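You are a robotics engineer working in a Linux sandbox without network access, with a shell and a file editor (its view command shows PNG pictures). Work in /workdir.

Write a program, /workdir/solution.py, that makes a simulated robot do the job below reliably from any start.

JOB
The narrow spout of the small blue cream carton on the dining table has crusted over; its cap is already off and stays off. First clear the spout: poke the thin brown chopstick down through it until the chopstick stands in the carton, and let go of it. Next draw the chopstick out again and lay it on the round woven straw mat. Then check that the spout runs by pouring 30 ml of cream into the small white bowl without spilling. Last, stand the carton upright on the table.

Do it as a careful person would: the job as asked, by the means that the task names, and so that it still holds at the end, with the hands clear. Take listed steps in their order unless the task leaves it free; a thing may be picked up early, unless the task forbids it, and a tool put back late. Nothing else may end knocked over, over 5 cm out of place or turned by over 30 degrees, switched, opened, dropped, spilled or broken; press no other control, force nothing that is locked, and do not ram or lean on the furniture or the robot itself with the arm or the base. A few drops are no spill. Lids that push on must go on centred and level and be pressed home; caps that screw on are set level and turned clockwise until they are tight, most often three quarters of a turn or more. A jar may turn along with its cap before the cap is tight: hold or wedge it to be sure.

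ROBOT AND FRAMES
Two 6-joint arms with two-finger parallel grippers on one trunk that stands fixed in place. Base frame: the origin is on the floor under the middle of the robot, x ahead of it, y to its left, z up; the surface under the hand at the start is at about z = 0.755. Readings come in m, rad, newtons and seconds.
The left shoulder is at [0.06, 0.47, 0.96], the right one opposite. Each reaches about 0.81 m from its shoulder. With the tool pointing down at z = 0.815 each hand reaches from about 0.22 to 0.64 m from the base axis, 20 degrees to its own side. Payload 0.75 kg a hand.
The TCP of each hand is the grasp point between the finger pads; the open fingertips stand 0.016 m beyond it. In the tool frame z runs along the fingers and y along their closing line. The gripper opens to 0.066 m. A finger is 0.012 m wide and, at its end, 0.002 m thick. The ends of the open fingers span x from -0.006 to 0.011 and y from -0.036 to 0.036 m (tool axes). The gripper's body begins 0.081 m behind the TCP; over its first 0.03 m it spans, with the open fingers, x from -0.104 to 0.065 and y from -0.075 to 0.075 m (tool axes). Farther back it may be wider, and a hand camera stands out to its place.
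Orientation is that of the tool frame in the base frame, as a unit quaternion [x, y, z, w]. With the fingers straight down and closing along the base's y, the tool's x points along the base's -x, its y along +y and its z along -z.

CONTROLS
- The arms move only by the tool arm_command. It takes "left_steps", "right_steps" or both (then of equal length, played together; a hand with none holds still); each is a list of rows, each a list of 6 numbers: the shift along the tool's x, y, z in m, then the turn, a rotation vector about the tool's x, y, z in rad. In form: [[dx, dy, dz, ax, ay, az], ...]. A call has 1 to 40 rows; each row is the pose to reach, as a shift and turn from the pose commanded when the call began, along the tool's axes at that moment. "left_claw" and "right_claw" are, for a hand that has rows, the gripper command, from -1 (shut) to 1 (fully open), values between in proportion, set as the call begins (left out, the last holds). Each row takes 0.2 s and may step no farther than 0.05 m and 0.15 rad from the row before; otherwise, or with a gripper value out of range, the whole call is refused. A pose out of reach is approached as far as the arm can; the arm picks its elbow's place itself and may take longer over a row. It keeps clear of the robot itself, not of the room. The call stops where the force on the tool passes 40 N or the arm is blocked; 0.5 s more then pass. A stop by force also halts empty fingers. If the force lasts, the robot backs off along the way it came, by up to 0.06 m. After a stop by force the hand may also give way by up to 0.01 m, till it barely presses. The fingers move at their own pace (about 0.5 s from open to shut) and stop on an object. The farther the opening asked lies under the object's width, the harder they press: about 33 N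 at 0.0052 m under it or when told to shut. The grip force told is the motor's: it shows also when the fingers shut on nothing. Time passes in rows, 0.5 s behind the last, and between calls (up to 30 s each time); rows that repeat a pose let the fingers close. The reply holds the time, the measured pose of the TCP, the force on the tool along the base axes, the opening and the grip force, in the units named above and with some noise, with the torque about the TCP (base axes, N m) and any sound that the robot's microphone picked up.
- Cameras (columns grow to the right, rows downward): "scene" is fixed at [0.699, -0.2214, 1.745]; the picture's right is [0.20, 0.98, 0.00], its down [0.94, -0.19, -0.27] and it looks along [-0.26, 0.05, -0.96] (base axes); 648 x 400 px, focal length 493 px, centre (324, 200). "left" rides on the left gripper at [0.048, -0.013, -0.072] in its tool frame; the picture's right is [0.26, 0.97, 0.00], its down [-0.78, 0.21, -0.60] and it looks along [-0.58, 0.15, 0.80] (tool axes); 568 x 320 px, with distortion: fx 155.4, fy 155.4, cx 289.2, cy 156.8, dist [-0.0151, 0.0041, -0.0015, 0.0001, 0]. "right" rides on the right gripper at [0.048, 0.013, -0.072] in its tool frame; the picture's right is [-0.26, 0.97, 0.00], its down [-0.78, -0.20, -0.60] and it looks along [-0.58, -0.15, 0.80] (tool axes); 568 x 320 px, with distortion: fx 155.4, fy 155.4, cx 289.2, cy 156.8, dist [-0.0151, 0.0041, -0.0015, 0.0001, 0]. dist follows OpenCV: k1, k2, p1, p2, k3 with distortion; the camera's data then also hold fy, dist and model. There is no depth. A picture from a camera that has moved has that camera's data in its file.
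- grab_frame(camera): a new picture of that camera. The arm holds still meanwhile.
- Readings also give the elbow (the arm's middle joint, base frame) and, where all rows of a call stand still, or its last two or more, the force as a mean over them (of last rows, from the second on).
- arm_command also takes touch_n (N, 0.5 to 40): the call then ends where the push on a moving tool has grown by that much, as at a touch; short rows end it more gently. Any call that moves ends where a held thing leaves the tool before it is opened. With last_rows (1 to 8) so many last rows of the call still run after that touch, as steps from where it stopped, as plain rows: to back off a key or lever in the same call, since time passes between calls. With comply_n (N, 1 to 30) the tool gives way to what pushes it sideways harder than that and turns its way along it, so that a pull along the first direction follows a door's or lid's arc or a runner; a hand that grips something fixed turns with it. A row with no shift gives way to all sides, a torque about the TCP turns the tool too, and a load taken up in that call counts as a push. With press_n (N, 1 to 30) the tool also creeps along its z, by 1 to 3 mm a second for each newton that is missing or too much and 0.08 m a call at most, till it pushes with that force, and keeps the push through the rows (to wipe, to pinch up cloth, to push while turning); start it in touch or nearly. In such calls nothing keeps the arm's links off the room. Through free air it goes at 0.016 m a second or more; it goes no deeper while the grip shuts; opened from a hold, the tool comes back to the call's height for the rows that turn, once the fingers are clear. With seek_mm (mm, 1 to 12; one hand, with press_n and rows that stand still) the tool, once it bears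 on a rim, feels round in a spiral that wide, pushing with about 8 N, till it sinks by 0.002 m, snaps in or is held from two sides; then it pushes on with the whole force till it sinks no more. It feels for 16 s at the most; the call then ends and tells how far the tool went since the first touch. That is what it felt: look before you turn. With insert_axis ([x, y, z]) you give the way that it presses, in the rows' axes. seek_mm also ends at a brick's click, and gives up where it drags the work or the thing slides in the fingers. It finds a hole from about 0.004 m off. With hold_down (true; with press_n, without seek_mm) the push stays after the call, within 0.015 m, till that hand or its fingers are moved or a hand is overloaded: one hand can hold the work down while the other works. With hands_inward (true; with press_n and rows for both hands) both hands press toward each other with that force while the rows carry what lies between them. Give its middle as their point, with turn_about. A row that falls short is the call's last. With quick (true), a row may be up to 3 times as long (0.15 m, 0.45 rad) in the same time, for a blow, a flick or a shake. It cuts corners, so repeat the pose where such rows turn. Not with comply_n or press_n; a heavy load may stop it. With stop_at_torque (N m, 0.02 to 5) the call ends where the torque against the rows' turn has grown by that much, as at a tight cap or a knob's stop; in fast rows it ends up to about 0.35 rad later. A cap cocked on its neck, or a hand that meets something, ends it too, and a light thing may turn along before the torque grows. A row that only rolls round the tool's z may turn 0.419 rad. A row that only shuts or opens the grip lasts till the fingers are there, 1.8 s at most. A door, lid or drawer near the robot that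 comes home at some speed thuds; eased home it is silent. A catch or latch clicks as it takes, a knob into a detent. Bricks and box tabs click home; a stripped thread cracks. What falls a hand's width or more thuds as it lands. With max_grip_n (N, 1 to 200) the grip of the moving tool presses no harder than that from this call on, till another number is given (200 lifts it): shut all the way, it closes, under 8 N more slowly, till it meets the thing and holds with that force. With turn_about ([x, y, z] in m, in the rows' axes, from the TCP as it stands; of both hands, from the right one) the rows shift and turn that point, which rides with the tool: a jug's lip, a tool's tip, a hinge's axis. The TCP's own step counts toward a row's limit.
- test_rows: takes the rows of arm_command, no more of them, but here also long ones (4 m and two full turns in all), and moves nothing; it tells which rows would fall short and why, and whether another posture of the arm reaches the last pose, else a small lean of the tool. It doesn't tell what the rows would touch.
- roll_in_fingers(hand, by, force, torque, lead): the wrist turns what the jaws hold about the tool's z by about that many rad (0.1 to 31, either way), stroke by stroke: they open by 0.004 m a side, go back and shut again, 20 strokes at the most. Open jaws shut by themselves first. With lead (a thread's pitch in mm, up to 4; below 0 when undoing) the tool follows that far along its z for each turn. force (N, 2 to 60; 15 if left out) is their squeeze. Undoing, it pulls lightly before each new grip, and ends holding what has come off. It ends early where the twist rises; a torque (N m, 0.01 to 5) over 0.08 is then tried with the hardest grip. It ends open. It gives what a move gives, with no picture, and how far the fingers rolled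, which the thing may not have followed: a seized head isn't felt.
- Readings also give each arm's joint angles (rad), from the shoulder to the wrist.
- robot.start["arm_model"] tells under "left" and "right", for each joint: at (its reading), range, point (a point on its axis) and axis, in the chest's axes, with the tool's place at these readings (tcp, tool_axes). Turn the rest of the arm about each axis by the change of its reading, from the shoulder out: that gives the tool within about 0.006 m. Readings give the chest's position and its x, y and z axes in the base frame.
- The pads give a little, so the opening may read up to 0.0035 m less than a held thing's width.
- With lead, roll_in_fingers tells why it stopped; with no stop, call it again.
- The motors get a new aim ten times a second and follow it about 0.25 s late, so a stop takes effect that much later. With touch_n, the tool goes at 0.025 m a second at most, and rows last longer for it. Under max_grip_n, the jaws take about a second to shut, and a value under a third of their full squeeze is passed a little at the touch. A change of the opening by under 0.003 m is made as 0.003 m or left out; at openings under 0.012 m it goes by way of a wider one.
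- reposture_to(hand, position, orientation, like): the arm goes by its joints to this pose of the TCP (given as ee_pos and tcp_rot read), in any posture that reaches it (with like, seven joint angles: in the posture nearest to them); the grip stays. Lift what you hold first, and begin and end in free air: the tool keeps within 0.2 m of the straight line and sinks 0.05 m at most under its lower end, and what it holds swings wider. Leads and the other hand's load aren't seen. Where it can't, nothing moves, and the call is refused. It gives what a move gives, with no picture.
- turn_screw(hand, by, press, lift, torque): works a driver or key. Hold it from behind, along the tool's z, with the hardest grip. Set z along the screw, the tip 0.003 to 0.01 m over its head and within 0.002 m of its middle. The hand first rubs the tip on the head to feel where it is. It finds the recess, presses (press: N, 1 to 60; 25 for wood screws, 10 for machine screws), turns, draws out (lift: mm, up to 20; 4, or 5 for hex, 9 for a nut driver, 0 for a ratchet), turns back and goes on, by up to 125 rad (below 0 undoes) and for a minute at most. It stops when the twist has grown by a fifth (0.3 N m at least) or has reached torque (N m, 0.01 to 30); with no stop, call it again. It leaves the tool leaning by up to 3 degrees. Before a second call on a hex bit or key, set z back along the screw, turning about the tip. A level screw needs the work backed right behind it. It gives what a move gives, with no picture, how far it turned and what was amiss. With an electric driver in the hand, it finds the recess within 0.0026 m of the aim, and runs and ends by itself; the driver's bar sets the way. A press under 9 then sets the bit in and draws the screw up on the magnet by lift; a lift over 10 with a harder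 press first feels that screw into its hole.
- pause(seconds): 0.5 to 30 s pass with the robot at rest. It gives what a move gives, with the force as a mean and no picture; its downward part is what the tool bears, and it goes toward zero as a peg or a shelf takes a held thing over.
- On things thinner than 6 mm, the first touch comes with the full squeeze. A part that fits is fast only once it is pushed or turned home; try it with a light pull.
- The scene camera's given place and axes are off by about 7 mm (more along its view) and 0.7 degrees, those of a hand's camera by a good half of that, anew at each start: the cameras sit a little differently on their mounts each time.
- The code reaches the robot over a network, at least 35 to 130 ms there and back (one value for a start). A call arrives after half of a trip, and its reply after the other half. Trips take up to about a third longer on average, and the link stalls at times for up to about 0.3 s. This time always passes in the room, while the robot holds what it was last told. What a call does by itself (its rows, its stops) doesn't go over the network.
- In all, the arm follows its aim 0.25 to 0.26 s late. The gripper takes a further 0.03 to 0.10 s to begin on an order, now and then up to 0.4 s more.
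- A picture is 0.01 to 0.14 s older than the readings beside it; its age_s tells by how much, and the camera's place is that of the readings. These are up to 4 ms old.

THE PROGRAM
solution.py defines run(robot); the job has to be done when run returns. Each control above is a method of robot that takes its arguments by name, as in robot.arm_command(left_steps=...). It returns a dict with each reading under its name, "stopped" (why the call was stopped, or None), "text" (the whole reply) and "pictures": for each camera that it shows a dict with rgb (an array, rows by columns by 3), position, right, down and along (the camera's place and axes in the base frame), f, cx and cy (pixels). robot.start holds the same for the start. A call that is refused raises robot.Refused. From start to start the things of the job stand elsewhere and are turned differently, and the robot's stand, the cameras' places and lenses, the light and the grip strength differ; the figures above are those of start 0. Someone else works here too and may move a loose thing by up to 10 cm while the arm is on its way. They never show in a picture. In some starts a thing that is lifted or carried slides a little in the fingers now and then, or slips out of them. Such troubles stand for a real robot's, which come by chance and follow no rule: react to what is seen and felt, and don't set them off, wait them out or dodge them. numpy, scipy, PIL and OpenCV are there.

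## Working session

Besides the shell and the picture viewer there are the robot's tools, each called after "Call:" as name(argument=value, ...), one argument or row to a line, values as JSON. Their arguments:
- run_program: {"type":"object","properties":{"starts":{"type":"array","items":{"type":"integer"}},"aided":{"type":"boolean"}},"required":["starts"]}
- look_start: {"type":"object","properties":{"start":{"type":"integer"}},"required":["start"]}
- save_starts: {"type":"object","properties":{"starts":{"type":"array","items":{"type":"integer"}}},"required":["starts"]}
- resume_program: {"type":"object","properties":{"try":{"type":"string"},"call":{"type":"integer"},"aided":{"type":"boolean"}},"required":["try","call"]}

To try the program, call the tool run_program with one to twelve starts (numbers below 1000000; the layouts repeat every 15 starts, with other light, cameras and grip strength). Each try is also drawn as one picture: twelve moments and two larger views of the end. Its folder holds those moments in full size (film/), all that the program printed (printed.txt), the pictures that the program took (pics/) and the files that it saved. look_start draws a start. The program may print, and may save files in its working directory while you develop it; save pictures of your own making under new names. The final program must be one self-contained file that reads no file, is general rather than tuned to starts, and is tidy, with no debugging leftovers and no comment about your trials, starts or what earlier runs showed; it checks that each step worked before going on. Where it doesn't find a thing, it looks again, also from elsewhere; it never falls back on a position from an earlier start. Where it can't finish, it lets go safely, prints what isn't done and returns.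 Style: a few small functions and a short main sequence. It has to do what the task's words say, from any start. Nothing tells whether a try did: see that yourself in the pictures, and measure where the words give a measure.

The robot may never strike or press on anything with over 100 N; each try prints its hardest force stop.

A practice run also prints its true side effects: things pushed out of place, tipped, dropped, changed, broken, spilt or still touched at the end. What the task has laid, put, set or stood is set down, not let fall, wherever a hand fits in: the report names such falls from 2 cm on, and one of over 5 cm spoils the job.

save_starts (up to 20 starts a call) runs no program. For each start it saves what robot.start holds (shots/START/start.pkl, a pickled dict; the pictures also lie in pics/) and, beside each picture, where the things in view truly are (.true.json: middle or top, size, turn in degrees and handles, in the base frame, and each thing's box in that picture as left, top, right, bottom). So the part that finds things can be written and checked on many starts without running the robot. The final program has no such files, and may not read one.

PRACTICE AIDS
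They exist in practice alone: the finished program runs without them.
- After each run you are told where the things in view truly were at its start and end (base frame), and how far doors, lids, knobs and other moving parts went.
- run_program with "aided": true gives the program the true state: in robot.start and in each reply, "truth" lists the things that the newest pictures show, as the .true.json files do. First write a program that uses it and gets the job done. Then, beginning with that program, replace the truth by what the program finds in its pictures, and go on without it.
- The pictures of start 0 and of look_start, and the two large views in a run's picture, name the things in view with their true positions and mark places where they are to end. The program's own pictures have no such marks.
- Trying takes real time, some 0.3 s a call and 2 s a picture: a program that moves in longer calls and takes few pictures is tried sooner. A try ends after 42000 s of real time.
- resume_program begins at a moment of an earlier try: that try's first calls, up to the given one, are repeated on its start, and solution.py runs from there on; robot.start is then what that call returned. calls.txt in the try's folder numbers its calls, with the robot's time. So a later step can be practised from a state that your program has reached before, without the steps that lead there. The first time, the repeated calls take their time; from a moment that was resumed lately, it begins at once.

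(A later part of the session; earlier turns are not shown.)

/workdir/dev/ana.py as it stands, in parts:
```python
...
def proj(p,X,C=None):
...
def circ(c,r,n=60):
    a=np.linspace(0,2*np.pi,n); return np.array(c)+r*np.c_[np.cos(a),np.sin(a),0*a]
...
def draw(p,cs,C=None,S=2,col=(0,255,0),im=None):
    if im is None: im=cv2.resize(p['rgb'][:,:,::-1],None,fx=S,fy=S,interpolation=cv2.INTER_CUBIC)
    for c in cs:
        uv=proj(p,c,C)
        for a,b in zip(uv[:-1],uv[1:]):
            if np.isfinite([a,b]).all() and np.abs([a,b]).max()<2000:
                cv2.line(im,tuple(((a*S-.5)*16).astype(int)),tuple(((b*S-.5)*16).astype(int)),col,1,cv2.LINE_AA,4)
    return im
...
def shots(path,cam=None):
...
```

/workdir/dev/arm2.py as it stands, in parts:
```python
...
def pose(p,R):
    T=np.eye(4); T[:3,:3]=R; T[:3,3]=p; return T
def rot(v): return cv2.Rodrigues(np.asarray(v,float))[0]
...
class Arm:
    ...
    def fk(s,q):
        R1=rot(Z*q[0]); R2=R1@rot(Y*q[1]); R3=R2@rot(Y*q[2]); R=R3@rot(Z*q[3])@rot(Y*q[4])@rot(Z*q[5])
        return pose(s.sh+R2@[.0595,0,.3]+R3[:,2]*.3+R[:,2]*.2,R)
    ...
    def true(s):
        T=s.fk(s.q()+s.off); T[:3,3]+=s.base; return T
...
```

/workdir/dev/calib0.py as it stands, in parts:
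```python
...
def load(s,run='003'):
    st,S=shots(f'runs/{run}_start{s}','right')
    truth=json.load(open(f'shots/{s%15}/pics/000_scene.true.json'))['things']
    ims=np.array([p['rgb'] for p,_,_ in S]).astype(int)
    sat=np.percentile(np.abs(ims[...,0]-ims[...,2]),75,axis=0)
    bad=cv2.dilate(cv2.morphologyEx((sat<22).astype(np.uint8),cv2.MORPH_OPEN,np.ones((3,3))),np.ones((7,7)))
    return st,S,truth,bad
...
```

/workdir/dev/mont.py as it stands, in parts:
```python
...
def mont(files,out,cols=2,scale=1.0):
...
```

```bash
cd /workdir && cat dev/arm2.py dev/p6.py dev/p7.py
```

```text
import numpy as np, cv2, pickle, json, time
from scipy.spatial.transform import Rotation as Rot
np.set_printoptions(precision=4, suppress=True, linewidth=150)
X,Y,Z=np.eye(3)
def unit(v):
    v=np.asarray(v,float); return v/np.linalg.norm(v)
def pose(p,R):
    T=np.eye(4); T[:3,:3]=R; T[:3,3]=p; return T
def rot(v): return cv2.Rodrigues(np.asarray(v,float))[0]
def rotvec(R): return Rot.from_matrix(R).as_rotvec()
def aim(az,el,roll=0):
    az,el,roll=np.radians([az,el,roll])
    return rot(Z*az)@rot(Y*(np.pi/2+el))@rot(Z*roll)
LO=np.array([-3.054,-1.815,.035,-3.054,-1.833,-3.054]); HI=np.array([3.054,1.222,3.107,3.054,2.199,3.054])
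LOG=[]
class Arm:
    def __init__(s,robot,side):
        s.r=robot; s.side=side; s.last=robot.start
        s.sh=np.array([.06,.47 if side=='left' else -.47,.96]); s.sg=np.array([-1,1,1,-1,1,-1]) if side=='left' else np.ones(6)
        s.off=np.zeros(6); s.base=np.zeros(3); s.qc=s.q(); s.w=np.array([.004,.034,.013,.002,.005,.004]); s.dir=np.ones(6)
    def fk(s,q):
        R1=rot(Z*q[0]); R2=R1@rot(Y*q[1]); R3=R2@rot(Y*q[2]); R=R3@rot(Z*q[3])@rot(Y*q[4])@rot(Z*q[5])
        return pose(s.sh+R2@[.0595,0,.3]+R3[:,2]*.3+R[:,2]*.2,R)
    def ik(s,T,near):
        W=T[:3,3]-.2*T[:3,2]-s.sh; a=np.hypot(.0595,.3); ph=np.arctan2(.0595,.3); D=np.linalg.norm(W)
        c=(D*D-a*a-.09)/(.6*a)
        if abs(c)>1: return None
        e=np.arccos(c); q1=np.arctan2(W[1],W[0]); q2=np.arctan2(np.hypot(W[0],W[1]),W[2])-np.arctan2(.3*np.sin(e),a+.3*c)-ph; q3=e+ph
        M=(rot(Z*q1)@rot(Y*(q2+q3))).T@T[:3,:3]
        out=[np.array([q1,q2,q3,np.arctan2(k*M[1,2],k*M[0,2]),k*np.arccos(np.clip(M[2,2],-1,1)),np.arctan2(k*M[2,1],-k*M[2,0])]) for k in (1,-1)]
        return min(out,key=lambda q:np.abs(q-near).sum())
    def q(s): return np.array(s.last[s.side+'_joint angles'])[[0,1,3,4,5,6]]*s.sg
    def true(s):
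        T=s.fk(s.q()+s.off); T[:3,3]+=s.base; return T
    def solve(s,T,near=None):
        T=T.copy(); T[:3,3]-=s.base
        return s.ik(T,s.q() if near is None else near)-s.off
    def note(s,r,tag):
        if 't' in r: s.last=r
        LOG.append((tag,s.side,s.qc.copy(),r))
    def jump(s,q):
        T=s.fk(q)
        r=s.r.reposture_to(hand=s.side,position=list(T[:3,3]),orientation=list(Rot.from_matrix(T[:3,:3]).as_quat()),like=list(np.insert(q*s.sg,2,0)))
        s.dir=np.sign(q-s.q()); s.qc=q.copy(); s.note(r,'jump'); return r
    def rows(s,qs,**kw):
        for k in range(0,len(qs),40):
            I=np.linalg.inv(s.fk(s.qc))
            rows=[list(np.r_[D[:3,3],rotvec(D[:3,:3])]) for D in (I@s.fk(q) for q in qs[k:k+40])]
            r=s.r.arm_command(**{s.side+'_steps':rows},**kw)
            s.qc=np.array(qs[k:k+40][-1]); s.note(r,'go')
            if r['stopped']: print('stopped',r['text']); s.qc=s.q(); break
        return r
    def line(s,T,step=.02,turn=.08,comp=1,**kw):
        A=s.true(); d=T[:3,3]-A[:3,3]; a=rotvec(T[:3,:3]@A[:3,:3].T)
        n=max(1,int(np.ceil(max(np.linalg.norm(d)/step,np.linalg.norm(a)/turn))))
        qs=[];q=s.q();lead=s.qc-q
        for i in range(1,n+1):
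            q2=s.solve(pose(A[:3,3]+d*i/n,rot(a*i/n)@A[:3,:3]),q)
            nd=np.where(np.abs(q2-q)>.002,np.sign(q2-q),s.dir); lead=lead+(nd-s.dir)/2*s.w; s.dir=nd; q=q2; qs.append(q+lead)
        return s.rows(qs,**kw)
    def claw(s,c,n=1,**kw): return s.rows([s.qc]*n,**{s.side+'_claw':c},**kw)
    def shot(s,cam=None):
        r=s.r.grab_frame(camera=cam or s.side); s.note(r,'shot'); return r
    def err(s,T):
        M=s.true(); return (1000*(M[:3,3]-T[:3,3])).round(1), np.degrees(rotvec(M[:3,:3]@T[:3,:3].T)).round(2)
    def goto(s,T,n=2,**kw):
        r=s.line(T,**kw)
        for i in range(n):
            e,a=s.err(T)
            if np.abs(e).max()<1.2 and np.abs(a).max()<.5: break
            r=s.line(T,**kw)
        return r
def branch(R,T):
    qs=[R.solve(T,np.array([0,0,0,a,b,c])) for a,b,c in ((0,-1,2),(-1.5,1,-1.5),(1.5,1,1.5),(0,-1,-2),(1.5,-1,1.5),(-1.5,-1,-1.5))]
    return qs
def run(robot):
    T={t['name']:t for t in robot.start['truth']}
    c=np.array(T['heavy cream carton']['centre']); b=np.array(T['ramekin']['centre']); yaw=(T['heavy cream carton']['yaw']+45)%90-45
    R=Arm(robot,'right'); L=Arm(robot,'left')
    if c[0]>.5: R.off=np.radians([0.09,0.2,-0.33,0.46,-0.12,3.0]); R.base=np.array([-.004,-.001,.002])
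    else: R.off=np.radians([0.6,0.02,-0.11,-1.02,-1.67,0.06]); R.base=np.array([-.0034,-.002,.0015])
    L.jump(L.solve(pose([.33,.4,1.1],aim(0,90))))
    G=pose([c[0],c[1],.855],aim(yaw,15,180))
    pre=G.copy(); pre[:3,3]+=-.06*G[:3,2]+Z*.01
    hi=pre.copy(); hi[2,3]=1.05
    q=R.solve(G,np.array([0,0,0,-2,1,-.5]))
    for P in np.linspace(0,1,8): q=R.solve(G+(hi-G)*P,q)
    print(q); R.jump(q); R.goto(pre); print(R.err(pre),R.q()); R.shot()
    R.goto(G); print(R.err(G),R.q()); R.shot()
    r=R.claw(-1,n=8,max_grip_n=15); print(r['right_gripper_width'],r['right_finger_force']); R.shot()
    lipT=np.linalg.inv(G)@pose([c[0],c[1],.888],aim(yaw,-90))
    U=G.copy(); U[2,3]+=.07; R.goto(U); R.shot()
    head=np.radians(HEAD); d=rot(Z*(head+np.radians(70)))@X
    def at(th):
        t=np.radians(th); Rc=rot(np.cross(Z,d)*t)@rot(Z*head)
        h=.797+.012+max(.037*np.sin(t)+.133*np.cos(t)*1,.037) if th<60 else .797+.012+.037/np.sin(t)+max(0,.05/np.tan(t))+(75-min(th,75))*.002
        return pose(np.r_[b[:2],h]-d*.012,Rc)@np.linalg.inv(lipT)
    R.goto(at(0)); R.shot()
    for th in (20,40,60,70): R.line(at(th)); print(th,R.q()); R.shot()
    R.shot('scene')
    for th in [73,76,78,80,81,82,83,84,85,86,87,88,89,90,91,92,93,94,95,96]:
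        P=at(th); r=R.line(P); print(th,R.err(P),r['t'],r['right_gripper_width'])
        R.shot(); robot.pause(seconds=4); R.shot()
    R.shot('scene')
    R.line(at(80)); R.shot(); R.line(at(60)); R.shot();R.line(at(30)); R.line(at(0)); R.goto(U); G[2,3]-=.002; R.goto(G); R.claw(1,n=4); R.line(pre); R.line(hi)
    pickle.dump((robot.start,LOG),open('log.pkl','wb'))
HEAD=-15
def run(robot):
    R=Arm(robot,'right')
    R.off=np.radians([0.6,0.02,-0.11,-1.02,-1.67,0.06]); R.base=np.array([-.0034,-.002,.0015])
    b=np.array([.612,-.315,.776]); G=pose([0,0,.855],aim(0,15,180))
    lipT=np.linalg.inv(G)@pose([0,0,.888],np.eye(3))
    head=np.radians(-15); d=rot(Z*(head+np.radians(70)))@X
    def at(th,o=(0,0,0)):
        t=np.radians(th); Rc=rot(np.cross(Z,d)*t)@rot(Z*head)
        h=.797+.012+.037/np.sin(t)+max(0,.05/np.tan(t))+(75-min(th,75))*.002
        return pose(np.r_[b[:2],h]-d*.012+o,Rc)@np.linalg.inv(lipT)
    R.line(at(78)); robot.pause(seconds=3); R.shot()
    for o in (.03*d,.03*d+Z*.03,.03*d+Z*.01-X*.04,.04*d+Z*.04+X*.03):
        R.line(at(78,o)); R.shot()
    o=np.array([-.02,.14,.02])
    R.line(at(78,o)); 
    for th in (90,100,110,120): R.line(at(th,o)); robot.pause(seconds=3)
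    robot.pause(seconds=20); R.shot(); R.shot('scene')
    pickle.dump((robot.start,LOG),open('log.pkl','wb'))
```

```bash
cd /workdir && cat dev/ana.py dev/calib0.py dev/calib1.py dev/mont.py
```

```text
import sys; sys.path.insert(0,'/workdir/dev')
from base import *
from mont import mont
def campose(p): return pose(p['position'],np.c_[p['right'],p['down'],p['along']])
def proj(p,X,C=None):
    C=campose(p) if C is None else C
    Y=(np.asarray(X,float)-C[:3,3])@C[:3,:3]
    x,y=Y[...,0]/Y[...,2],Y[...,1]/Y[...,2]
    k1,k2,p1,p2,k3=p.get('dist',np.zeros(5))
    r2=x*x+y*y; k=1+k1*r2+k2*r2*r2
    u=x*k+2*p1*x*y+p2*(r2+2*x*x); v=y*k+p1*(r2+2*y*y)+2*p2*x*y
    out=np.stack([p['f']*u+p['cx'],p.get('fy',p['f'])*v+p['cy']],-1)
    out[Y[...,2]<0.005]=np.nan
    return out
def circ(c,r,n=60):
    a=np.linspace(0,2*np.pi,n); return np.array(c)+r*np.c_[np.cos(a),np.sin(a),0*a]
def seg(a,b,n=10): return np.linspace(a,b,n)
def curves(truth):
    out=[]
    for t in truth:
        if 'centre' not in t: continue
        c=np.array(t['centre']); R=rot([0,0,np.radians(t['yaw'])])
        if t['name']=='chopstick': out.append(seg(c-R[:,1]*.11,c+R[:,1]*.11))
        if t['name']=='woven place mat': out.append(circ(c+[0,0,.002],.14))
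        if t['name']=='ramekin': out.append(circ([c[0],c[1],.796],.043))
        if t['name']=='lid': out.append(circ([c[0],c[1],.766],.0135))
        if t['name']=='heavy cream carton':
            k=np.array([[1,1,0],[1,-1,0],[-1,-1,0],[-1,1,0],[1,1,0]])*.0285@R.T+[c[0],c[1],0]
            for z in (.755,.875): out.append(k+[0,0,z])
            for i in range(4): out.append(seg(k[i]+[0,0,.755],k[i]+[0,0,.875]))
            out.append(circ([c[0],c[1],.888],.011))
    return out
def draw(p,cs,C=None,S=2,col=(0,255,0),im=None):
    if im is None: im=cv2.resize(p['rgb'][:,:,::-1],None,fx=S,fy=S,interpolation=cv2.INTER_CUBIC)
    for c in cs:
        uv=proj(p,c,C)
        for a,b in zip(uv[:-1],uv[1:]):
            if np.isfinite([a,b]).all() and np.abs([a,b]).max()<2000:
                cv2.line(im,tuple(((a*S-.5)*16).astype(int)),tuple(((b*S-.5)*16).astype(int)),col,1,cv2.LINE_AA,4)
    return im
def ortho(p,C=None,res=0.002,box=(0.3,1.0,-0.65,0.45),z=0.755):
    X,Y=np.meshgrid(np.arange(box[0],box[1],res),np.arange(box[2],box[3],res),indexing='ij')
    uv=proj(p,np.dstack([X,Y,z+0*X]),C).astype(np.float32)
    uv[~np.isfinite(uv)]=-10
    return cv2.remap(p['rgb'][:,:,::-1].copy(),uv[...,0]-.5,uv[...,1]-.5,cv2.INTER_CUBIC)
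def shots(path,cam=None):
    st,log=pickle.load(open(path+'/log.pkl','rb'))
    out=[];last={'left':st,'right':st}
    for tag,side,cmd,r in log:
        if tag=='shot':
            for c,p in r['pictures'].items():
                if cam in (None,c): out.append((p,last.get(c),r))
        else: last['left']=last['right']=r
    return st,out
import sys; sys.path.insert(0,'/workdir/dev')
from ana import *
from scipy.optimize import least_squares
from scipy.ndimage import map_coordinates, gaussian_filter1d
def ring(c,r,n,r2=None,yaw=0):
    a=np.linspace(0,2*np.pi,n,endpoint=False); N=np.c_[np.cos(a),np.sin(a),0*a]
    R=rot([0,0,yaw])
    return np.array(c)+(N*[r,r2 or r,0])@R.T, np.c_[-np.sin(a),np.cos(a),0*a]@R.T, N@R.T
def model(truth,g):
    M=[]
    for t in truth:
        if 'centre' not in t: continue
        c=np.array(t['centre']); yaw=np.radians(t['yaw']); R=rot([0,0,yaw])
        if t['name']=='woven place mat': M.append(('mat',*ring(c+[0,0,.002],g[0],60),(-.3,1,-.5)))
        if t['name']=='ramekin': M.append(('bowl',*ring([c[0],c[1],g[1]],g[2],24,g[3],yaw),(-.3,.5,.5)))
        if t['name']=='lid': M.append(('lid',*ring([c[0],c[1],.762],.0138,10),(-1,0,1)))
        if t['name']=='chopstick':
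            M.append(('stick',c+np.linspace(-.1,.1,15)[:,None]*R[:,1],np.tile(R[:,1],(15,1)),np.tile(R[:,0],(15,1)),(1,0,0)))
        if t['name']=='heavy cream carton':
            M.append(('flange',*ring([c[0],c[1],g[4]],g[5],16),(1,0.3,0)))
            P=[];T=[];N=[]
            for k in range(4):
                Q=R@rot([0,0,k*np.pi/2])
                for u in np.linspace(-.02,.02,5): P.append([c[0],c[1],g[6]]+Q@[g[7+k%2],u,0]);T.append(Q[:,1]);N.append(Q[:,0])
            M.append(('top',np.array(P),np.array(T),np.array(N),(-1,0,1)))
    return M
def edges(p,C,M,w,bad):
    out=[];k0=0
    im=p['rgb'].astype(np.float32)
    for name,P,T,N,ch in M:
        uv=proj(p,P,C); t=proj(p,P+1e-4*T,C)-uv; n=np.c_[t[:,1],-t[:,0]]; n/=np.linalg.norm(n,axis=1,keepdims=True)
        n*=np.sign(((proj(p,P+1e-4*N,C)-uv)*n).sum(1))[:,None]
        ww=min(w,3) if name=='flange' else w
        s=np.arange(-ww-3,ww+3.01,.5)
        xy=np.nan_to_num(uv[:,None]+n[:,None]*s[None,:,None]-.5,nan=-5)
        ok=map_coordinates(bad,[xy[...,1],xy[...,0]],order=0,cval=1).max(1)==0
        if name=='top': ok&=((C[:3,3]-P)*N).sum(1)<-0.01
        if name in('bowl','flange'): ok&=unit(C[:3,3]-P.mean(0))[2]>(.6 if name=='bowl' else .85)
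        if name=='flange' and w>5: ok[:]=False
        v=map_coordinates(im@np.array(ch,np.float32),[xy[...,1],xy[...,0]],order=1)
        g=gaussian_filter1d(v,2.5,axis=1,order=2)*4 if name=='stick' else -gaussian_filter1d(v,1.6,axis=1,order=1)*2
        j=g[:,6:-6].argmax(1)+6; i=np.arange(len(P))
        a,b,c=g[i,j-1],g[i,j],g[i,j+1]
        ok&=(b>(2 if name=='stick' else 5))&(b>=a)&(b>=c)
        d=s[j]+.25*(a-c)/(a-2*b+c-1e-9)
        for i in np.nonzero(ok)[0]: out.append((k0+i,*(uv[i]+n[i]*d[i]),*n[i]))
        k0+=len(P)
    return np.array(out).reshape(-1,5)
def load(s,run='003'):
    st,S=shots(f'runs/{run}_start{s}','right')
    truth=json.load(open(f'shots/{s%15}/pics/000_scene.true.json'))['things']
    ims=np.array([p['rgb'] for p,_,_ in S]).astype(int)
    sat=np.percentile(np.abs(ims[...,0]-ims[...,2]),75,axis=0)
    bad=cv2.dilate(cv2.morphologyEx((sat<22).astype(np.uint8),cv2.MORPH_OPEN,np.ones((3,3))),np.ones((7,7)))
    return st,S,truth,bad
G0=np.array([.14,.795,.045,.043,.877,.017,.876,.028,.028])
if __name__=='__main__':
  for s in (0,3,8):
    st,S,truth,bad=load(s)
    K=Kin(st['arm_model']['right'])
    M=model(truth,G0); PP=np.vstack([m[1] for m in M])
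    res=[];ims=[]
    for p,r,_ in S:
        C0=campose(p); x=np.zeros(6)
        def C(x): return pose(C0[:3,3]+x[:3],rot(x[3:])@C0[:3,:3])
        for w in (16,12,8,5,3,3):
            E=edges(p,C(x),M,w,bad)
            f=lambda x: np.r_[((proj(p,PP[E[:,0].astype(int)],C(x))-E[:,1:3])*E[:,3:]).sum(1),x[:3]/.02*w/3,x[3:]/.1*w/3]
            o=least_squares(f,x,loss='cauchy',f_scale=w/5,x_scale=.01); x=o.x
        cov=np.linalg.inv(o.jac.T@o.jac)*.25
        res.append((C(x),E,cov))
        q=np.array(r['right_joint angles'])[[0,1,3,4,5,6]]
        Rt=Rot.from_quat(r['right_tcp_rot']).as_matrix()
        if s==0: print(q.round(2),len(E),'%.2f'%np.median(np.abs(o.fun[:-6])),(x[:3]*1000).round(1),np.degrees(x[3:]).round(1),np.degrees(Rt.T@x[3:]).round(1),'%.1f'%np.degrees(np.sqrt(np.trace(cov[3:,3:]))))
        ims.append(draw(p,curves(truth),C(x),S=1))
    pickle.dump(res,open(f'dev/true{s}.pkl','wb'))
    mont(ims[::3],f'/tmp/m{s}.png',3,0.9)
from calib0 import *
MASS=[0,0.8,0.32,0.41,0.12,0.9]
def gtorque(K,q):
    F,P,A=K.fk(q,True)
    com=[P[1],P[1]+.75*(P[2]-P[1]),(P[2]+P[3])/2,(P[3]+P[4])/2,(P[4]+P[5])/2,F[:3,3]-.09*F[:3,2]-.01*F[:3,0]]
    return np.array([sum(A[j]@np.cross(com[i]-P[j],[0,0,-9.81*MASS[i]]) for i in range(j,6)) for j in range(6)]),F
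for s in (0,3,8):
    st,S,truth,bad=load(s); K=Kin(st['arm_model']['right'])
    res=pickle.load(open(f'dev/true{s}.pkl','rb'))
    Q=np.array([r['right_joint angles'] for _,r,_ in S])[:,[0,1,3,4,5,6]]
    TF=[gtorque(K,q) for q in Q]; tau=np.array([t for t,_ in TF])
    dirn=np.sign(np.diff(np.vstack([Q[:1],Q]),axis=0))
    Cs=[campose(p) for p,_,_ in S]
    X=[np.linalg.inv(F)@C for (_,F),C in zip(TF,Cs)]
    PA=[K.fk(q,True)[1:] for q in Q]
    def cams(x):
        out=[]
        for i in range(len(Q)):
            dq=x[:6]+x[12:18]*tau[i]+x[18:24]*np.tanh(tau[i]/.05)+x[24:30]*dirn[i]
            T=np.eye(4)
            for p,a,d in zip(*PA[i],dq):
                R=rot(a*d); T=T@pose(p-R@p,R)
            out.append(pose(x[30:33],rot(x[33:36]))@T@TF[i][1]@pose(x[6:9],np.eye(3))@X[i]@pose([0,0,0],rot(x[9:12])))
        return out
    prior=np.r_[[.05]*6,[.004]*3,[.008]*3,[.02]*6,[.01]*6,[.01]*6,[.003]*3,[.005]*3]
    for name,idx in [('off+cam',range(12)),('+compl',range(18)),('+compl+back',range(24)),('+compl+dir',[*range(18),*range(24,30)]),('all',range(36))]:
        idx=list(idx)
        def f(y):
            x=np.zeros(36); x[idx]=y[:len(idx)]; g=G0+y[len(idx):]
            PP=np.vstack([m[1] for m in model(truth,g)])
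            return np.concatenate([((proj(p,PP[E[:,0].astype(int)],C)-E[:,1:3])*E[:,3:]).sum(1) for (p,_,_),C,(_,E,_) in zip(S,cams(x),res)]+[x/prior*.5,(g-G0)/.002])
        y=least_squares(f,np.zeros(len(idx)+9),x_scale=.01,max_nfev=3).x
        o=least_squares(f,y,loss='cauchy',f_scale=.6,x_scale=.01,max_nfev=12)
        x=np.zeros(36); x[idx]=o.x[:len(idx)]
        print(s,name,'med %.3f p80 %.3f'%(np.median(np.abs(o.fun)),np.percentile(np.abs(o.fun),80)),'off',np.degrees(x[:6]).round(2),'cam',(x[6:9]*1e3).round(1),np.degrees(x[9:12]).round(2))
        if len(idx)>12: print('      k',np.degrees(x[12:18]).round(2),'b',np.degrees(x[18:24]).round(2),'dir',np.degrees(x[24:30]).round(2),'base',(x[30:33]*1e3).round(1),np.degrees(x[33:]).round(2))
    print(G0+o.x[-9:])
print(tau.min(0),tau.max(0))
import sys,cv2,numpy as np,glob,os
def mont(files,out,cols=2,scale=1.0):
    ims=[]
    for f in files:
        im=cv2.imread(f) if isinstance(f,str) else f
        im=cv2.resize(im,None,fx=scale,fy=scale,interpolation=cv2.INTER_CUBIC if scale>1 else cv2.INTER_AREA)
        if isinstance(f,str): cv2.putText(im,os.path.basename(f)[:-4],(4,14),0,0.45,(0,255,0),1)
        ims.append(im)
    h=max(i.shape[0] for i in ims); w=max(i.shape[1] for i in ims)
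    rows=(len(ims)+cols-1)//cols
    M=np.zeros((rows*h,cols*w,3),np.uint8)
    for k,i in enumerate(ims): M[k//cols*h:k//cols*h+i.shape[0],k%cols*w:k%cols*w+i.shape[1]]=i
    cv2.imwrite(out,M)
if __name__=='__main__':
    mont(sys.argv[3:],'/workdir/m.png',int(sys.argv[1]),float(sys.argv[2]))
```

```bash
cd /workdir && for r in 003_start0 005_start3 006_start3 007_start3 008_start3 008_start0 010_start3 014_start3; do echo == $r; ls -la --time-style=full-iso runs/$r | head -12; wc -l runs/$r/calls.txt; tail -n 2 runs/$r/calls.txt | cut -c1-200; ls runs/$r/pics | wc -l; done; cat dev/base.py
```

```text
== 003_start0
total 24176
drwxr-xr-x  4 agent agent     4096 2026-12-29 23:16:59.370219588 +0000 .
drwxr-xr-x 19 agent agent     4096 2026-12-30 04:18:08.494880000 +0000 ..
-rw-r--r--  1 agent agent     1736 1970-01-01 00:00:00.000000000 +0000 calls.txt
drwxr-xr-x  2 agent agent     4096 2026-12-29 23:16:59.358219588 +0000 film
-rw-r--r--  1 agent agent  1467893 1970-01-01 00:00:00.000000000 +0000 film.png
-rw-r--r--  1 agent agent 23254725 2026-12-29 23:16:48.946219207 +0000 log.pkl
drwxr-xr-x  2 agent agent     4096 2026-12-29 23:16:48.926995770 +0000 pics
-rw-r--r--  1 agent agent        0 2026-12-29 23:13:18.741184068 +0000 printed.txt
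-rw-r--r--  1 agent agent     4434 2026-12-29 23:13:18.466983504 +0000 solution.py
81 runs/003_start0/calls.txt
80 105.9 s grab_frame
81 106.1 s grab_frame
82
== 005_start3
total 1412
drwxr-xr-x  4 agent agent    4096 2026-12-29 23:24:13.514235456 +0000 .
drwxr-xr-x 19 agent agent    4096 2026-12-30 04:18:08.494880000 +0000 ..
-rw-r--r--  1 agent agent     994 1970-01-01 00:00:00.000000000 +0000 calls.txt
drwxr-xr-x  2 agent agent    4096 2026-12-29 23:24:13.506235455 +0000 film
-rw-r--r--  1 agent agent 1414625 1970-01-01 00:00:00.000000000 +0000 film.png
drwxr-xr-x  2 agent agent    4096 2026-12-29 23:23:12.068441683 +0000 pics
-rw-r--r--  1 agent agent    2126 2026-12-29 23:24:05.891563635 +0000 printed.txt
-rw-r--r--  1 agent agent    3971 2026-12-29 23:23:11.756291981 +0000 solution.py
46 runs/005_start3/calls.txt
45 39.2 s arm_command
46 40.0 s arm_command
6
== 006_start3
total 1716
drwxr-xr-x  4 agent agent    4096 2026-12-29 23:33:54.306256683 +0000 .
drwxr-xr-x 19 agent agent    4096 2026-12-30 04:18:08.494880000 +0000 ..
-rw-r--r--  1 agent agent    2612 1970-01-01 00:00:00.000000000 +0000 calls.txt
drwxr-xr-x  2 agent agent    4096 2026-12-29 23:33:54.294256683 +0000 film
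-rw-r--r--  1 agent agent 1724334 1970-01-01 00:00:00.000000000 +0000 film.png
drwxr-xr-x  2 agent agent    4096 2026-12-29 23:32:57.226413195 +0000 pics
-rw-r--r--  1 agent agent    3230 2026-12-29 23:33:26.394255663 +0000 printed.txt
-rw-r--r--  1 agent agent    5806 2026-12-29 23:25:18.891303194 +0000 solution.py
125 runs/006_start3/calls.txt
124 112.9 s arm_command
125 114.9 s arm_command
124
== 007_start3
total 5716
drwxr-xr-x  4 agent agent    4096 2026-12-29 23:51:43.170295749 +0000 .
drwxr-xr-x 19 agent agent    4096 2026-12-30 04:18:08.494880000 +0000 ..
-rw-r--r--  1 agent agent    3134 1970-01-01 00:00:00.000000000 +0000 calls.txt
drwxr-xr-x  2 agent agent    4096 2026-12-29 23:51:43.162295749 +0000 film
-rw-r--r--  1 agent agent 1695297 1970-01-01 00:00:00.000000000 +0000 film.png
-rw-r--r--  1 agent agent 4122265 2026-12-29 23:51:17.577249519 +0000 log.pkl
drwxr-xr-x  2 agent agent    4096 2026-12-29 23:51:17.566537189 +0000 pics
-rw-r--r--  1 agent agent    1472 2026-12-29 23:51:17.574294814 +0000 printed.txt
-rw-r--r--  1 agent agent    4387 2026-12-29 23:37:08.980302899 +0000 solution.py
147 runs/007_start3/calls.txt
146 140.8 s grab_frame
147 140.9 s grab_frame
14
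== 008_start3
total 32344
drwxr-xr-x  4 agent agent     4096 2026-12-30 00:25:54.010370706 +0000 .
drwxr-xr-x 19 agent agent     4096 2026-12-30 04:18:08.494880000 +0000 ..
-rw-r--r--  1 agent agent     2589 1970-01-01 00:00:00.000000000 +0000 calls.txt
drwxr-xr-x  2 agent agent     4096 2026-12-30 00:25:53.990370705 +0000 film
-rw-r--r--  1 agent agent  1558840 1970-01-01 00:00:00.000000000 +0000 film.png
-rw-r--r--  1 agent agent 31526466 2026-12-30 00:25:38.702370146 +0000 log.pkl
drwxr-xr-x  2 agent agent     4096 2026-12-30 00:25:01.155181324 +0000 pics
-rw-r--r--  1 agent agent     1891 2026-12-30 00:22:09.730633072 +0000 printed.txt
-rw-r--r--  1 agent agent     5958 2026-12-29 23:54:37.913926858 +0000 solution.py
123 runs/008_start3/calls.txt
122 160.3 s arm_command
123 162.9 s arm_command
112
== 008_start0
total 32216
drwxr-xr-x  4 agent agent     4096 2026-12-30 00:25:44.850370371 +0000 .
drwxr-xr-x 19 agent agent     4096 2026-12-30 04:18:08.494880000 +0000 ..
-rw-r--r--  1 agent agent     2612 1970-01-01 00:00:00.000000000 +0000 calls.txt
drwxr-xr-x  2 agent agent     4096 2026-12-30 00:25:44.826370370 +0000 film
-rw-r--r--  1 agent agent  1430084 1970-01-01 00:00:00.000000000 +0000 film.png
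-rw-r--r--  1 agent agent 31521440 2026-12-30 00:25:29.882369824 +0000 log.pkl
drwxr-xr-x  2 agent agent     4096 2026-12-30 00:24:56.546986659 +0000 pics
-rw-r--r--  1 agent agent     1886 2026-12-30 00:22:02.534334221 +0000 printed.txt
-rw-r--r--  1 agent agent     5958 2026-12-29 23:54:37.993306143 +0000 solution.py
124 runs/008_start0/calls.txt
123 161.5 s arm_command
124 163.9 s arm_command
112
== 010_start3
total 5356
drwxr-xr-x  4 agent agent    4096 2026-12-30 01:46:43.530547952 +0000 .
drwxr-xr-x 19 agent agent    4096 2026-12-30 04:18:08.494880000 +0000 ..
-rw-r--r--  1 agent agent    2278 1970-01-01 00:00:00.000000000 +0000 calls.txt
drwxr-xr-x  2 agent agent    4096 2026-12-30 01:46:43.518547952 +0000 film
-rw-r--r--  1 agent agent 1373149 1970-01-01 00:00:00.000000000 +0000 film.png
-rw-r--r--  1 agent agent 4077575 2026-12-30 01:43:50.903990329 +0000 log.pkl
drwxr-xr-x  2 agent agent    4096 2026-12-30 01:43:50.893720270 +0000 pics
-rw-r--r--  1 agent agent       0 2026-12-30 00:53:29.371463416 +0000 printed.txt
-rw-r--r--  1 agent agent    4761 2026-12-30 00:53:29.104268182 +0000 solution.py
110 runs/010_start3/calls.txt
109 165.9 s grab_frame
110 166.1 s grab_frame
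14
== 014_start3
total 5464
drwxr-xr-x  4 agent agent    4096 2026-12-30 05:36:58.443052876 +0000 .
drwxr-xr-x 19 agent agent    4096 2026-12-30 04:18:08.494880000 +0000 ..
-rw-r--r--  1 agent agent    2454 1970-01-01 00:00:00.000000000 +0000 calls.txt
drwxr-xr-x  2 agent agent    4096 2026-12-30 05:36:58.431052875 +0000 film
-rw-r--r--  1 agent agent 1486616 1970-01-01 00:00:00.000000000 +0000 film.png
-rw-r--r--  1 agent agent 4077597 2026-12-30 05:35:59.618379463 +0000 log.pkl
drwxr-xr-x  2 agent agent    4096 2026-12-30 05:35:59.606766674 +0000 pics
-rw-r--r--  1 agent agent       0 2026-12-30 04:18:08.762322518 +0000 printed.txt
-rw-r--r--  1 agent agent    4761 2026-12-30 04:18:08.500371403 +0000 solution.py
118 runs/014_start3/calls.txt
117 176.7 s grab_frame
118 176.8 s grab_frame
14
import numpy as np, cv2, pickle, json, time
from scipy.spatial.transform import Rotation as Rot
np.set_printoptions(precision=4, suppress=True, linewidth=150)
UP=np.array([0,0,1.])
def unit(v):
    v=np.asarray(v,float); return v/np.linalg.norm(v)
def pose(p,R):
    T=np.eye(4); T[:3,:3]=R; T[:3,3]=p; return T
def rot(v): return Rot.from_rotvec(v).as_matrix()
def rotvec(R): return Rot.from_matrix(R).as_rotvec()
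def aim(az,el,roll=0):
    """fingers heading az, el below the horizon, camera below/behind at roll 0"""
    az,el,roll=np.radians([az,el,roll])
    z=np.array([np.cos(az)*np.cos(el),np.sin(az)*np.cos(el),-np.sin(el)])
    y=np.array([-np.sin(az),np.cos(az),0])
    return np.c_[np.cross(y,z),y,z]@rot([0,0,roll])
class Arm:
    def __init__(s,robot,side,log):
        s.r=robot; s.side=side; s.last=robot.start; s.log=log
        s.cmd=s.read()
    def read(s):
        return pose(s.last[s.side+'_ee_pos'],Rot.from_quat(s.last[s.side+'_tcp_rot']).as_matrix())
    def q(s): return np.array(s.last[s.side+'_joint angles'])
    def note(s,r,tag):
        s.last=r
        s.log.append((tag,s.side,s.cmd.copy(),r))
    def go(s,T,step=0.03,turn=0.12,hold=0,**kw):
        while True:
            D=np.linalg.inv(s.cmd)@T
            d,a=D[:3,3],rotvec(D[:3,:3])
            n=max(1,int(np.ceil(max(np.linalg.norm(d)/step,np.linalg.norm(a)/turn))))
            m=min(n,40-hold)
            rows=[list(np.r_[d,a]*(i+1)/n) for i in range(m)]
            rows+= [rows[-1]]*hold
            r=s.r.arm_command(**{s.side+'_steps':rows},**kw)
            s.cmd=s.cmd@pose(d*m/n,rot(a*m/n))
            s.note(r,'go')
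            if r['stopped']:
                print('stopped',r['stopped']); s.cmd=s.read(); return r
            if m==n: return r
    def jump(s,T,like=None):
        kw={} if like is None else {'like':list(like)}
        r=s.r.reposture_to(hand=s.side,position=list(T[:3,3]),orientation=list(Rot.from_matrix(T[:3,:3]).as_quat()),**kw)
        s.cmd=T.copy(); s.note(r,'jump'); return r
    def claw(s,c,n=3,**kw):
        r=s.r.arm_command(**{s.side+'_steps':[[0]*6]*n,s.side+'_claw':c},**kw); s.note(r,'claw'); return r
    def shot(s,cam=None):
        r=s.r.grab_frame(camera=cam or s.side); s.note(r,'shot'); return r
    def err(s):
        M=s.read(); return M[:3,3]-s.cmd[:3,3], np.degrees(rotvec(M[:3,:3]@s.cmd[:3,:3].T))
class Kin:
    def __init__(s,m,chest=(0,0,0.96)):
        idx=[0,1,3,4,5,6]
        s.at=np.array(m['at'])[idx]; s.rng=np.array(m['range'])[idx]
        s.pt=np.array(m['point'])[idx]+chest; s.ax=np.array([unit(a) for a in np.array(m['axis'])[idx]])
        U,_,V=np.linalg.svd(np.array(m['tool_axes']).T)
        s.T0=pose(np.array(m['tcp'])+chest,U@V)
    def fk(s,q,full=False):
        T=np.eye(4); P=[];A=[]
        for p,a,d in zip(s.pt,s.ax,q-s.at):
            P.append(T[:3,:3]@p+T[:3,3]); A.append(T[:3,:3]@a)
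            R=rot(a*d); T=T@pose(p-R@p,R)
        T=T@s.T0
        return (T,np.array(P),np.array(A)) if full else T
    def ik(s,T,q):
        q=np.array(q,float)
        for i in range(100):
            F,P,A=s.fk(q,True)
            e=np.r_[T[:3,3]-F[:3,3],0.2*rotvec(T[:3,:3]@F[:3,:3].T)]
            if np.linalg.norm(e)<1e-4: return q,0.
            J=np.c_[np.cross(A,F[:3,3]-P),0.2*A].T
            dq=np.linalg.solve(J.T@J+1e-4*np.eye(6),J.T@e)
            q=np.clip(q+dq*min(1,0.4/np.abs(dq).max()),s.rng[:,0],s.rng[:,1])
        return q,np.linalg.norm(e)
```

View /workdir/ov0.png

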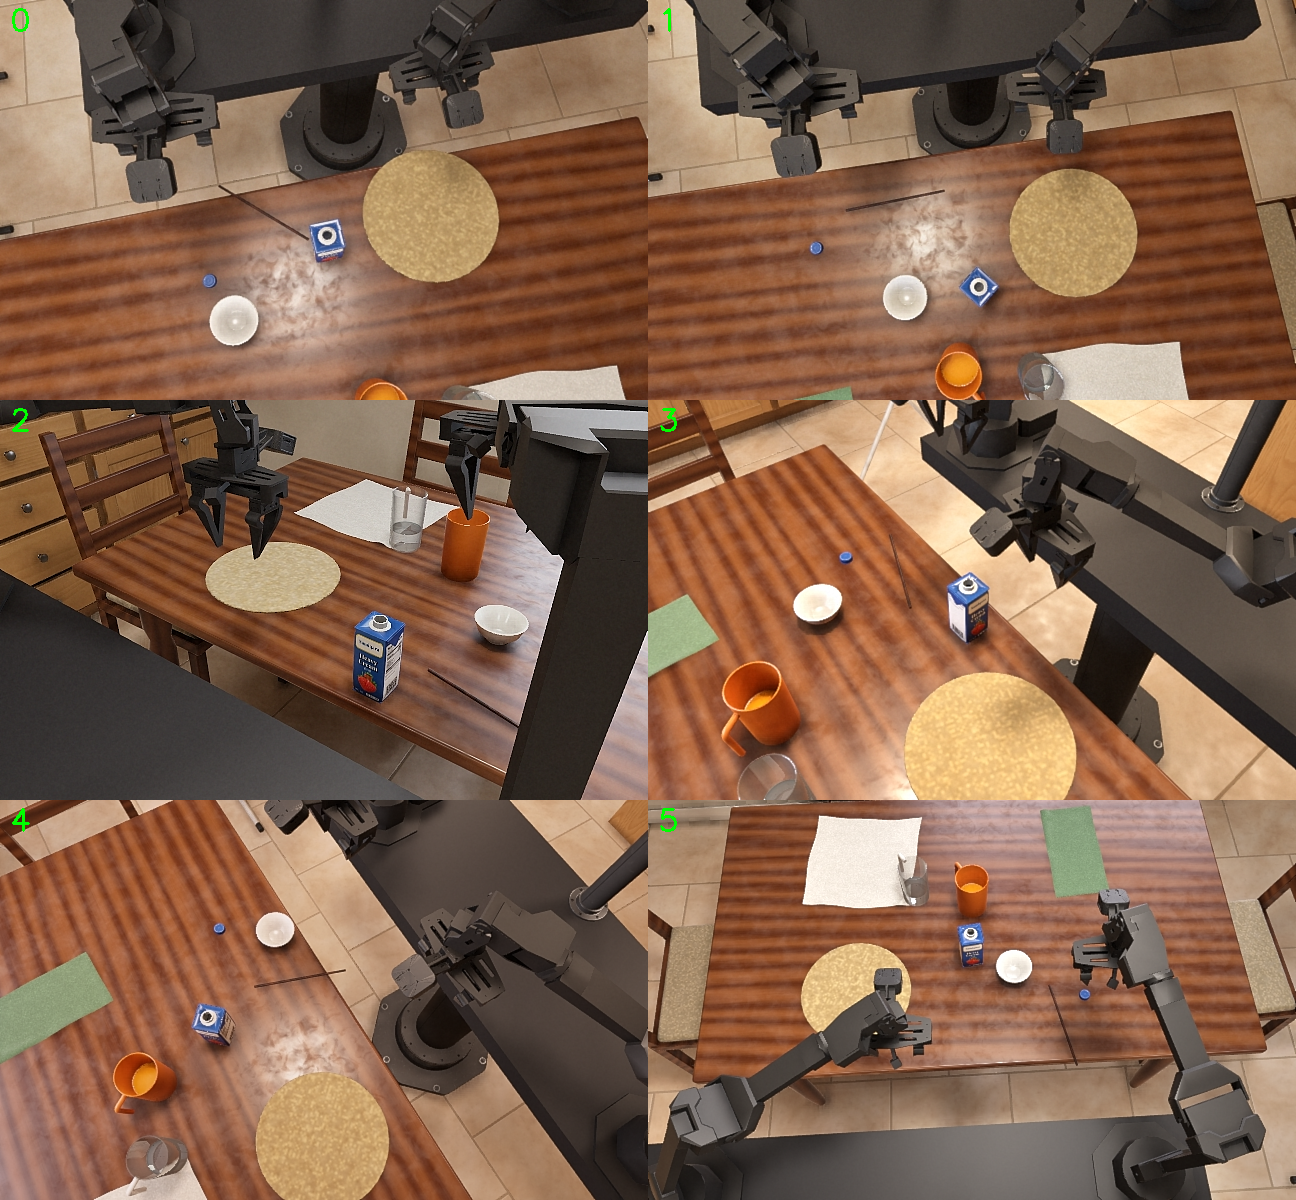

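```bash
cd /workdir && cat > /tmp/a.py <<'E'
import sys; sys.path.insert(0,'/workdir/dev')
from ana import *
ims=[]
for run in ('009','013','012','011','010','014'):
    st,S=shots(f'runs/{run}_start3','right')
    for k in (0,2):
        im=S[k][0]['rgb'][:,:,::-1].copy()
        ims.append(im[0:200,150:500])
mont(ims,'m.png',4,1.3)
print(json.load(open('shots/3/pics/000_scene.true.json'))['things'])
E
python3 /tmp/a.py
```

```text
[{'name': 'chopstick', 'centre': [0.426, -0.323, 0.758], 'size': [0.006, 0.22, 0.006], 'yaw': 159.0, 'tilt': 0, 'foot_top_z': [0.755, 0.761], 'box': [241, 134, 264, 209]}, {'name': 'woven place mat', 'centre': [0.524, 0.1, 0.757], 'size': [0.28, 0.28, 0.004], 'yaw': 72.0, 'tilt': 0, 'foot_top_z': [0.755, 0.759], 'box': [256, 272, 429, 400]}, {'name': 'heavy cream carton', 'centre': [0.405, -0.111, 0.821], 'size': [0.057, 0.057, 0.133], 'yaw': -177.0, 'tilt': 0, 'foot_top_z': [0.755, 0.888], 'box': [299, 172, 341, 244]}, {'name': 'ramekin', 'centre': [0.612, -0.315, 0.776], 'size': [0.09, 0.086, 0.041], 'yaw': -8.0, 'tilt': 0, 'foot_top_z': [0.755, 0.796], 'box': [146, 184, 194, 224]}, {'name': 'dining table', 'top': [0.55, -0.15, 0.755], 'size': [1.24, 0.38], 'yaw': 90.0}, {'name': 'lid', 'centre': [0.5, -0.42, 0.76], 'size': [0.027, 0.027, 0.011], 'yaw': 90.0, 'tilt': 0, 'foot_top_z': [0.755, 0.766], 'box': [192, 152, 205, 164]}]
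```

View /workdir/m.png

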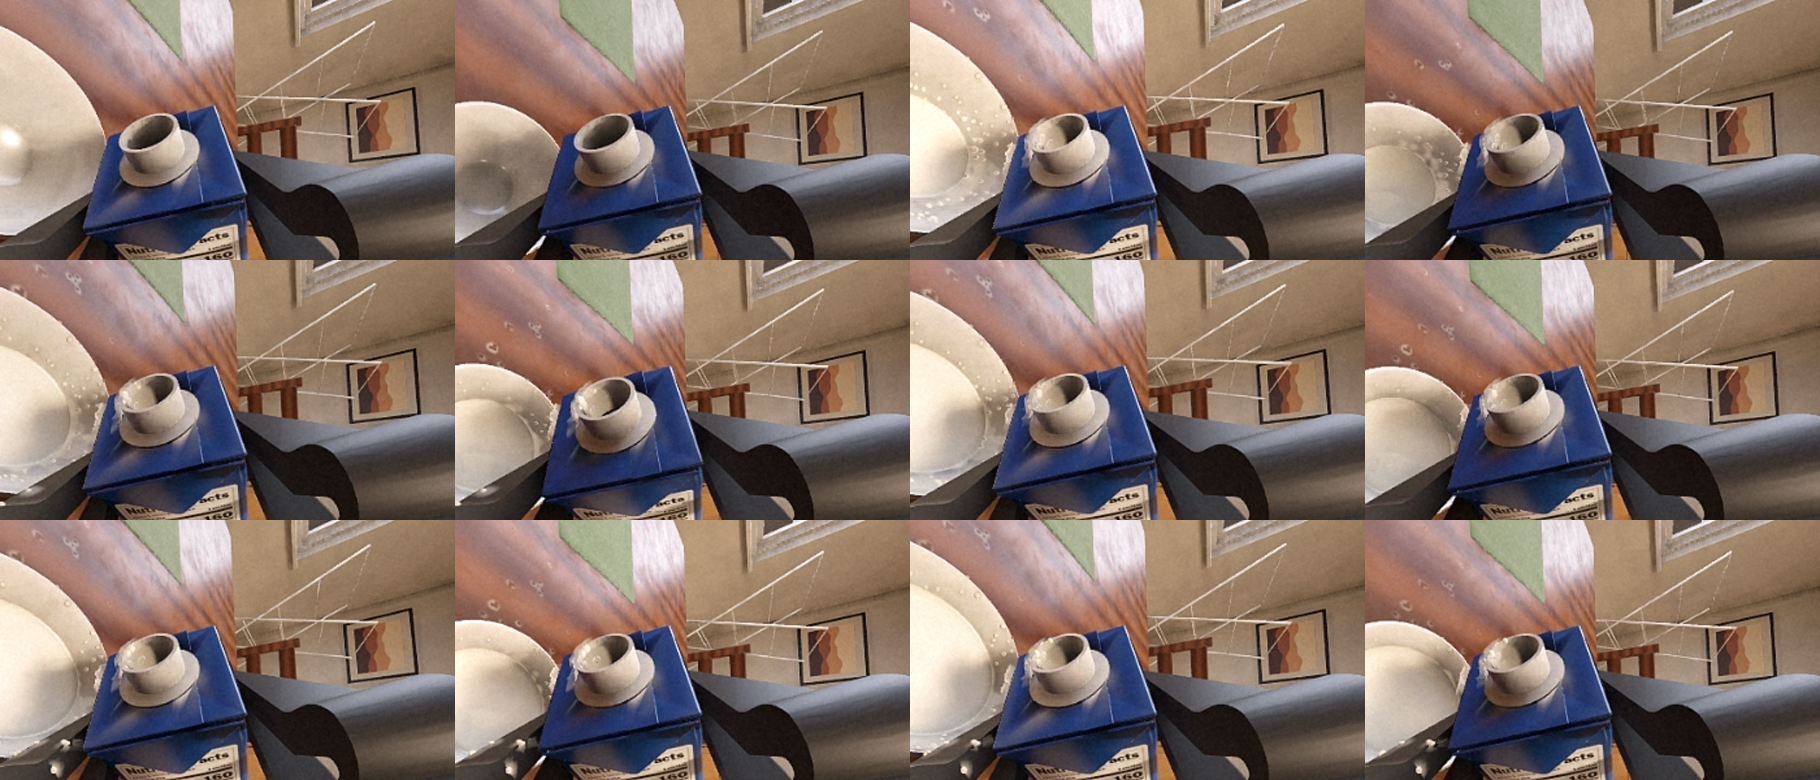

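```bash
cd /workdir && cat > dev/pool0.py <<'E'
import sys; sys.path.insert(0,'/workdir/dev')
from ana import *
from calib0 import ring
from scipy.optimize import least_squares
from scipy.ndimage import map_coordinates, gaussian_filter1d, gaussian_filter
import arm2
MOUNT=pose([0.0483,0.0128,-0.0725],rot([-0.4487,-0.5833,1.7606]))
def cam(r,off,base,dc):
    A=arm2.Arm.__new__(arm2.Arm); A.sh=np.array([.06,-.47,.96])
    q=np.array(r['right_joint angles'])[[0,1,3,4,5,6]]
    return pose(base,np.eye(3))@A.fk(q+np.radians(off))@pose(np.array(dc)/1e3,np.eye(3))@MOUNT
C3=([0.6,0.02,-0.11,-1.02,-1.67,0.06],(-.0034,-.002,.0015),(1.3,3.1,-4.4))
def samp(p,C,X,ch):
    uv=np.nan_to_num(proj(p,X,C),nan=-9)-.5
    return map_coordinates(p['rgb'].astype(np.float32)@np.float32(ch),[uv[...,1],uv[...,0]],order=1,cval=np.nan)
if __name__=='__main__':
  b=np.array([.612,-.315]); ims=[]
  for run in ('009','013','012','011','010','014'):
    st,S=shots(f'runs/{run}_start3','right')
    for k in (0,2):
        p,r,_=S[k]; C=cam(r,*C3)
        ims.append(draw(p,[circ([*b,.797],.0452)],C,S=2)[:500,:560])
  mont(ims,'m.png',4,.8)
E
python3 dev/pool0.py
```

```text
(no output)
```

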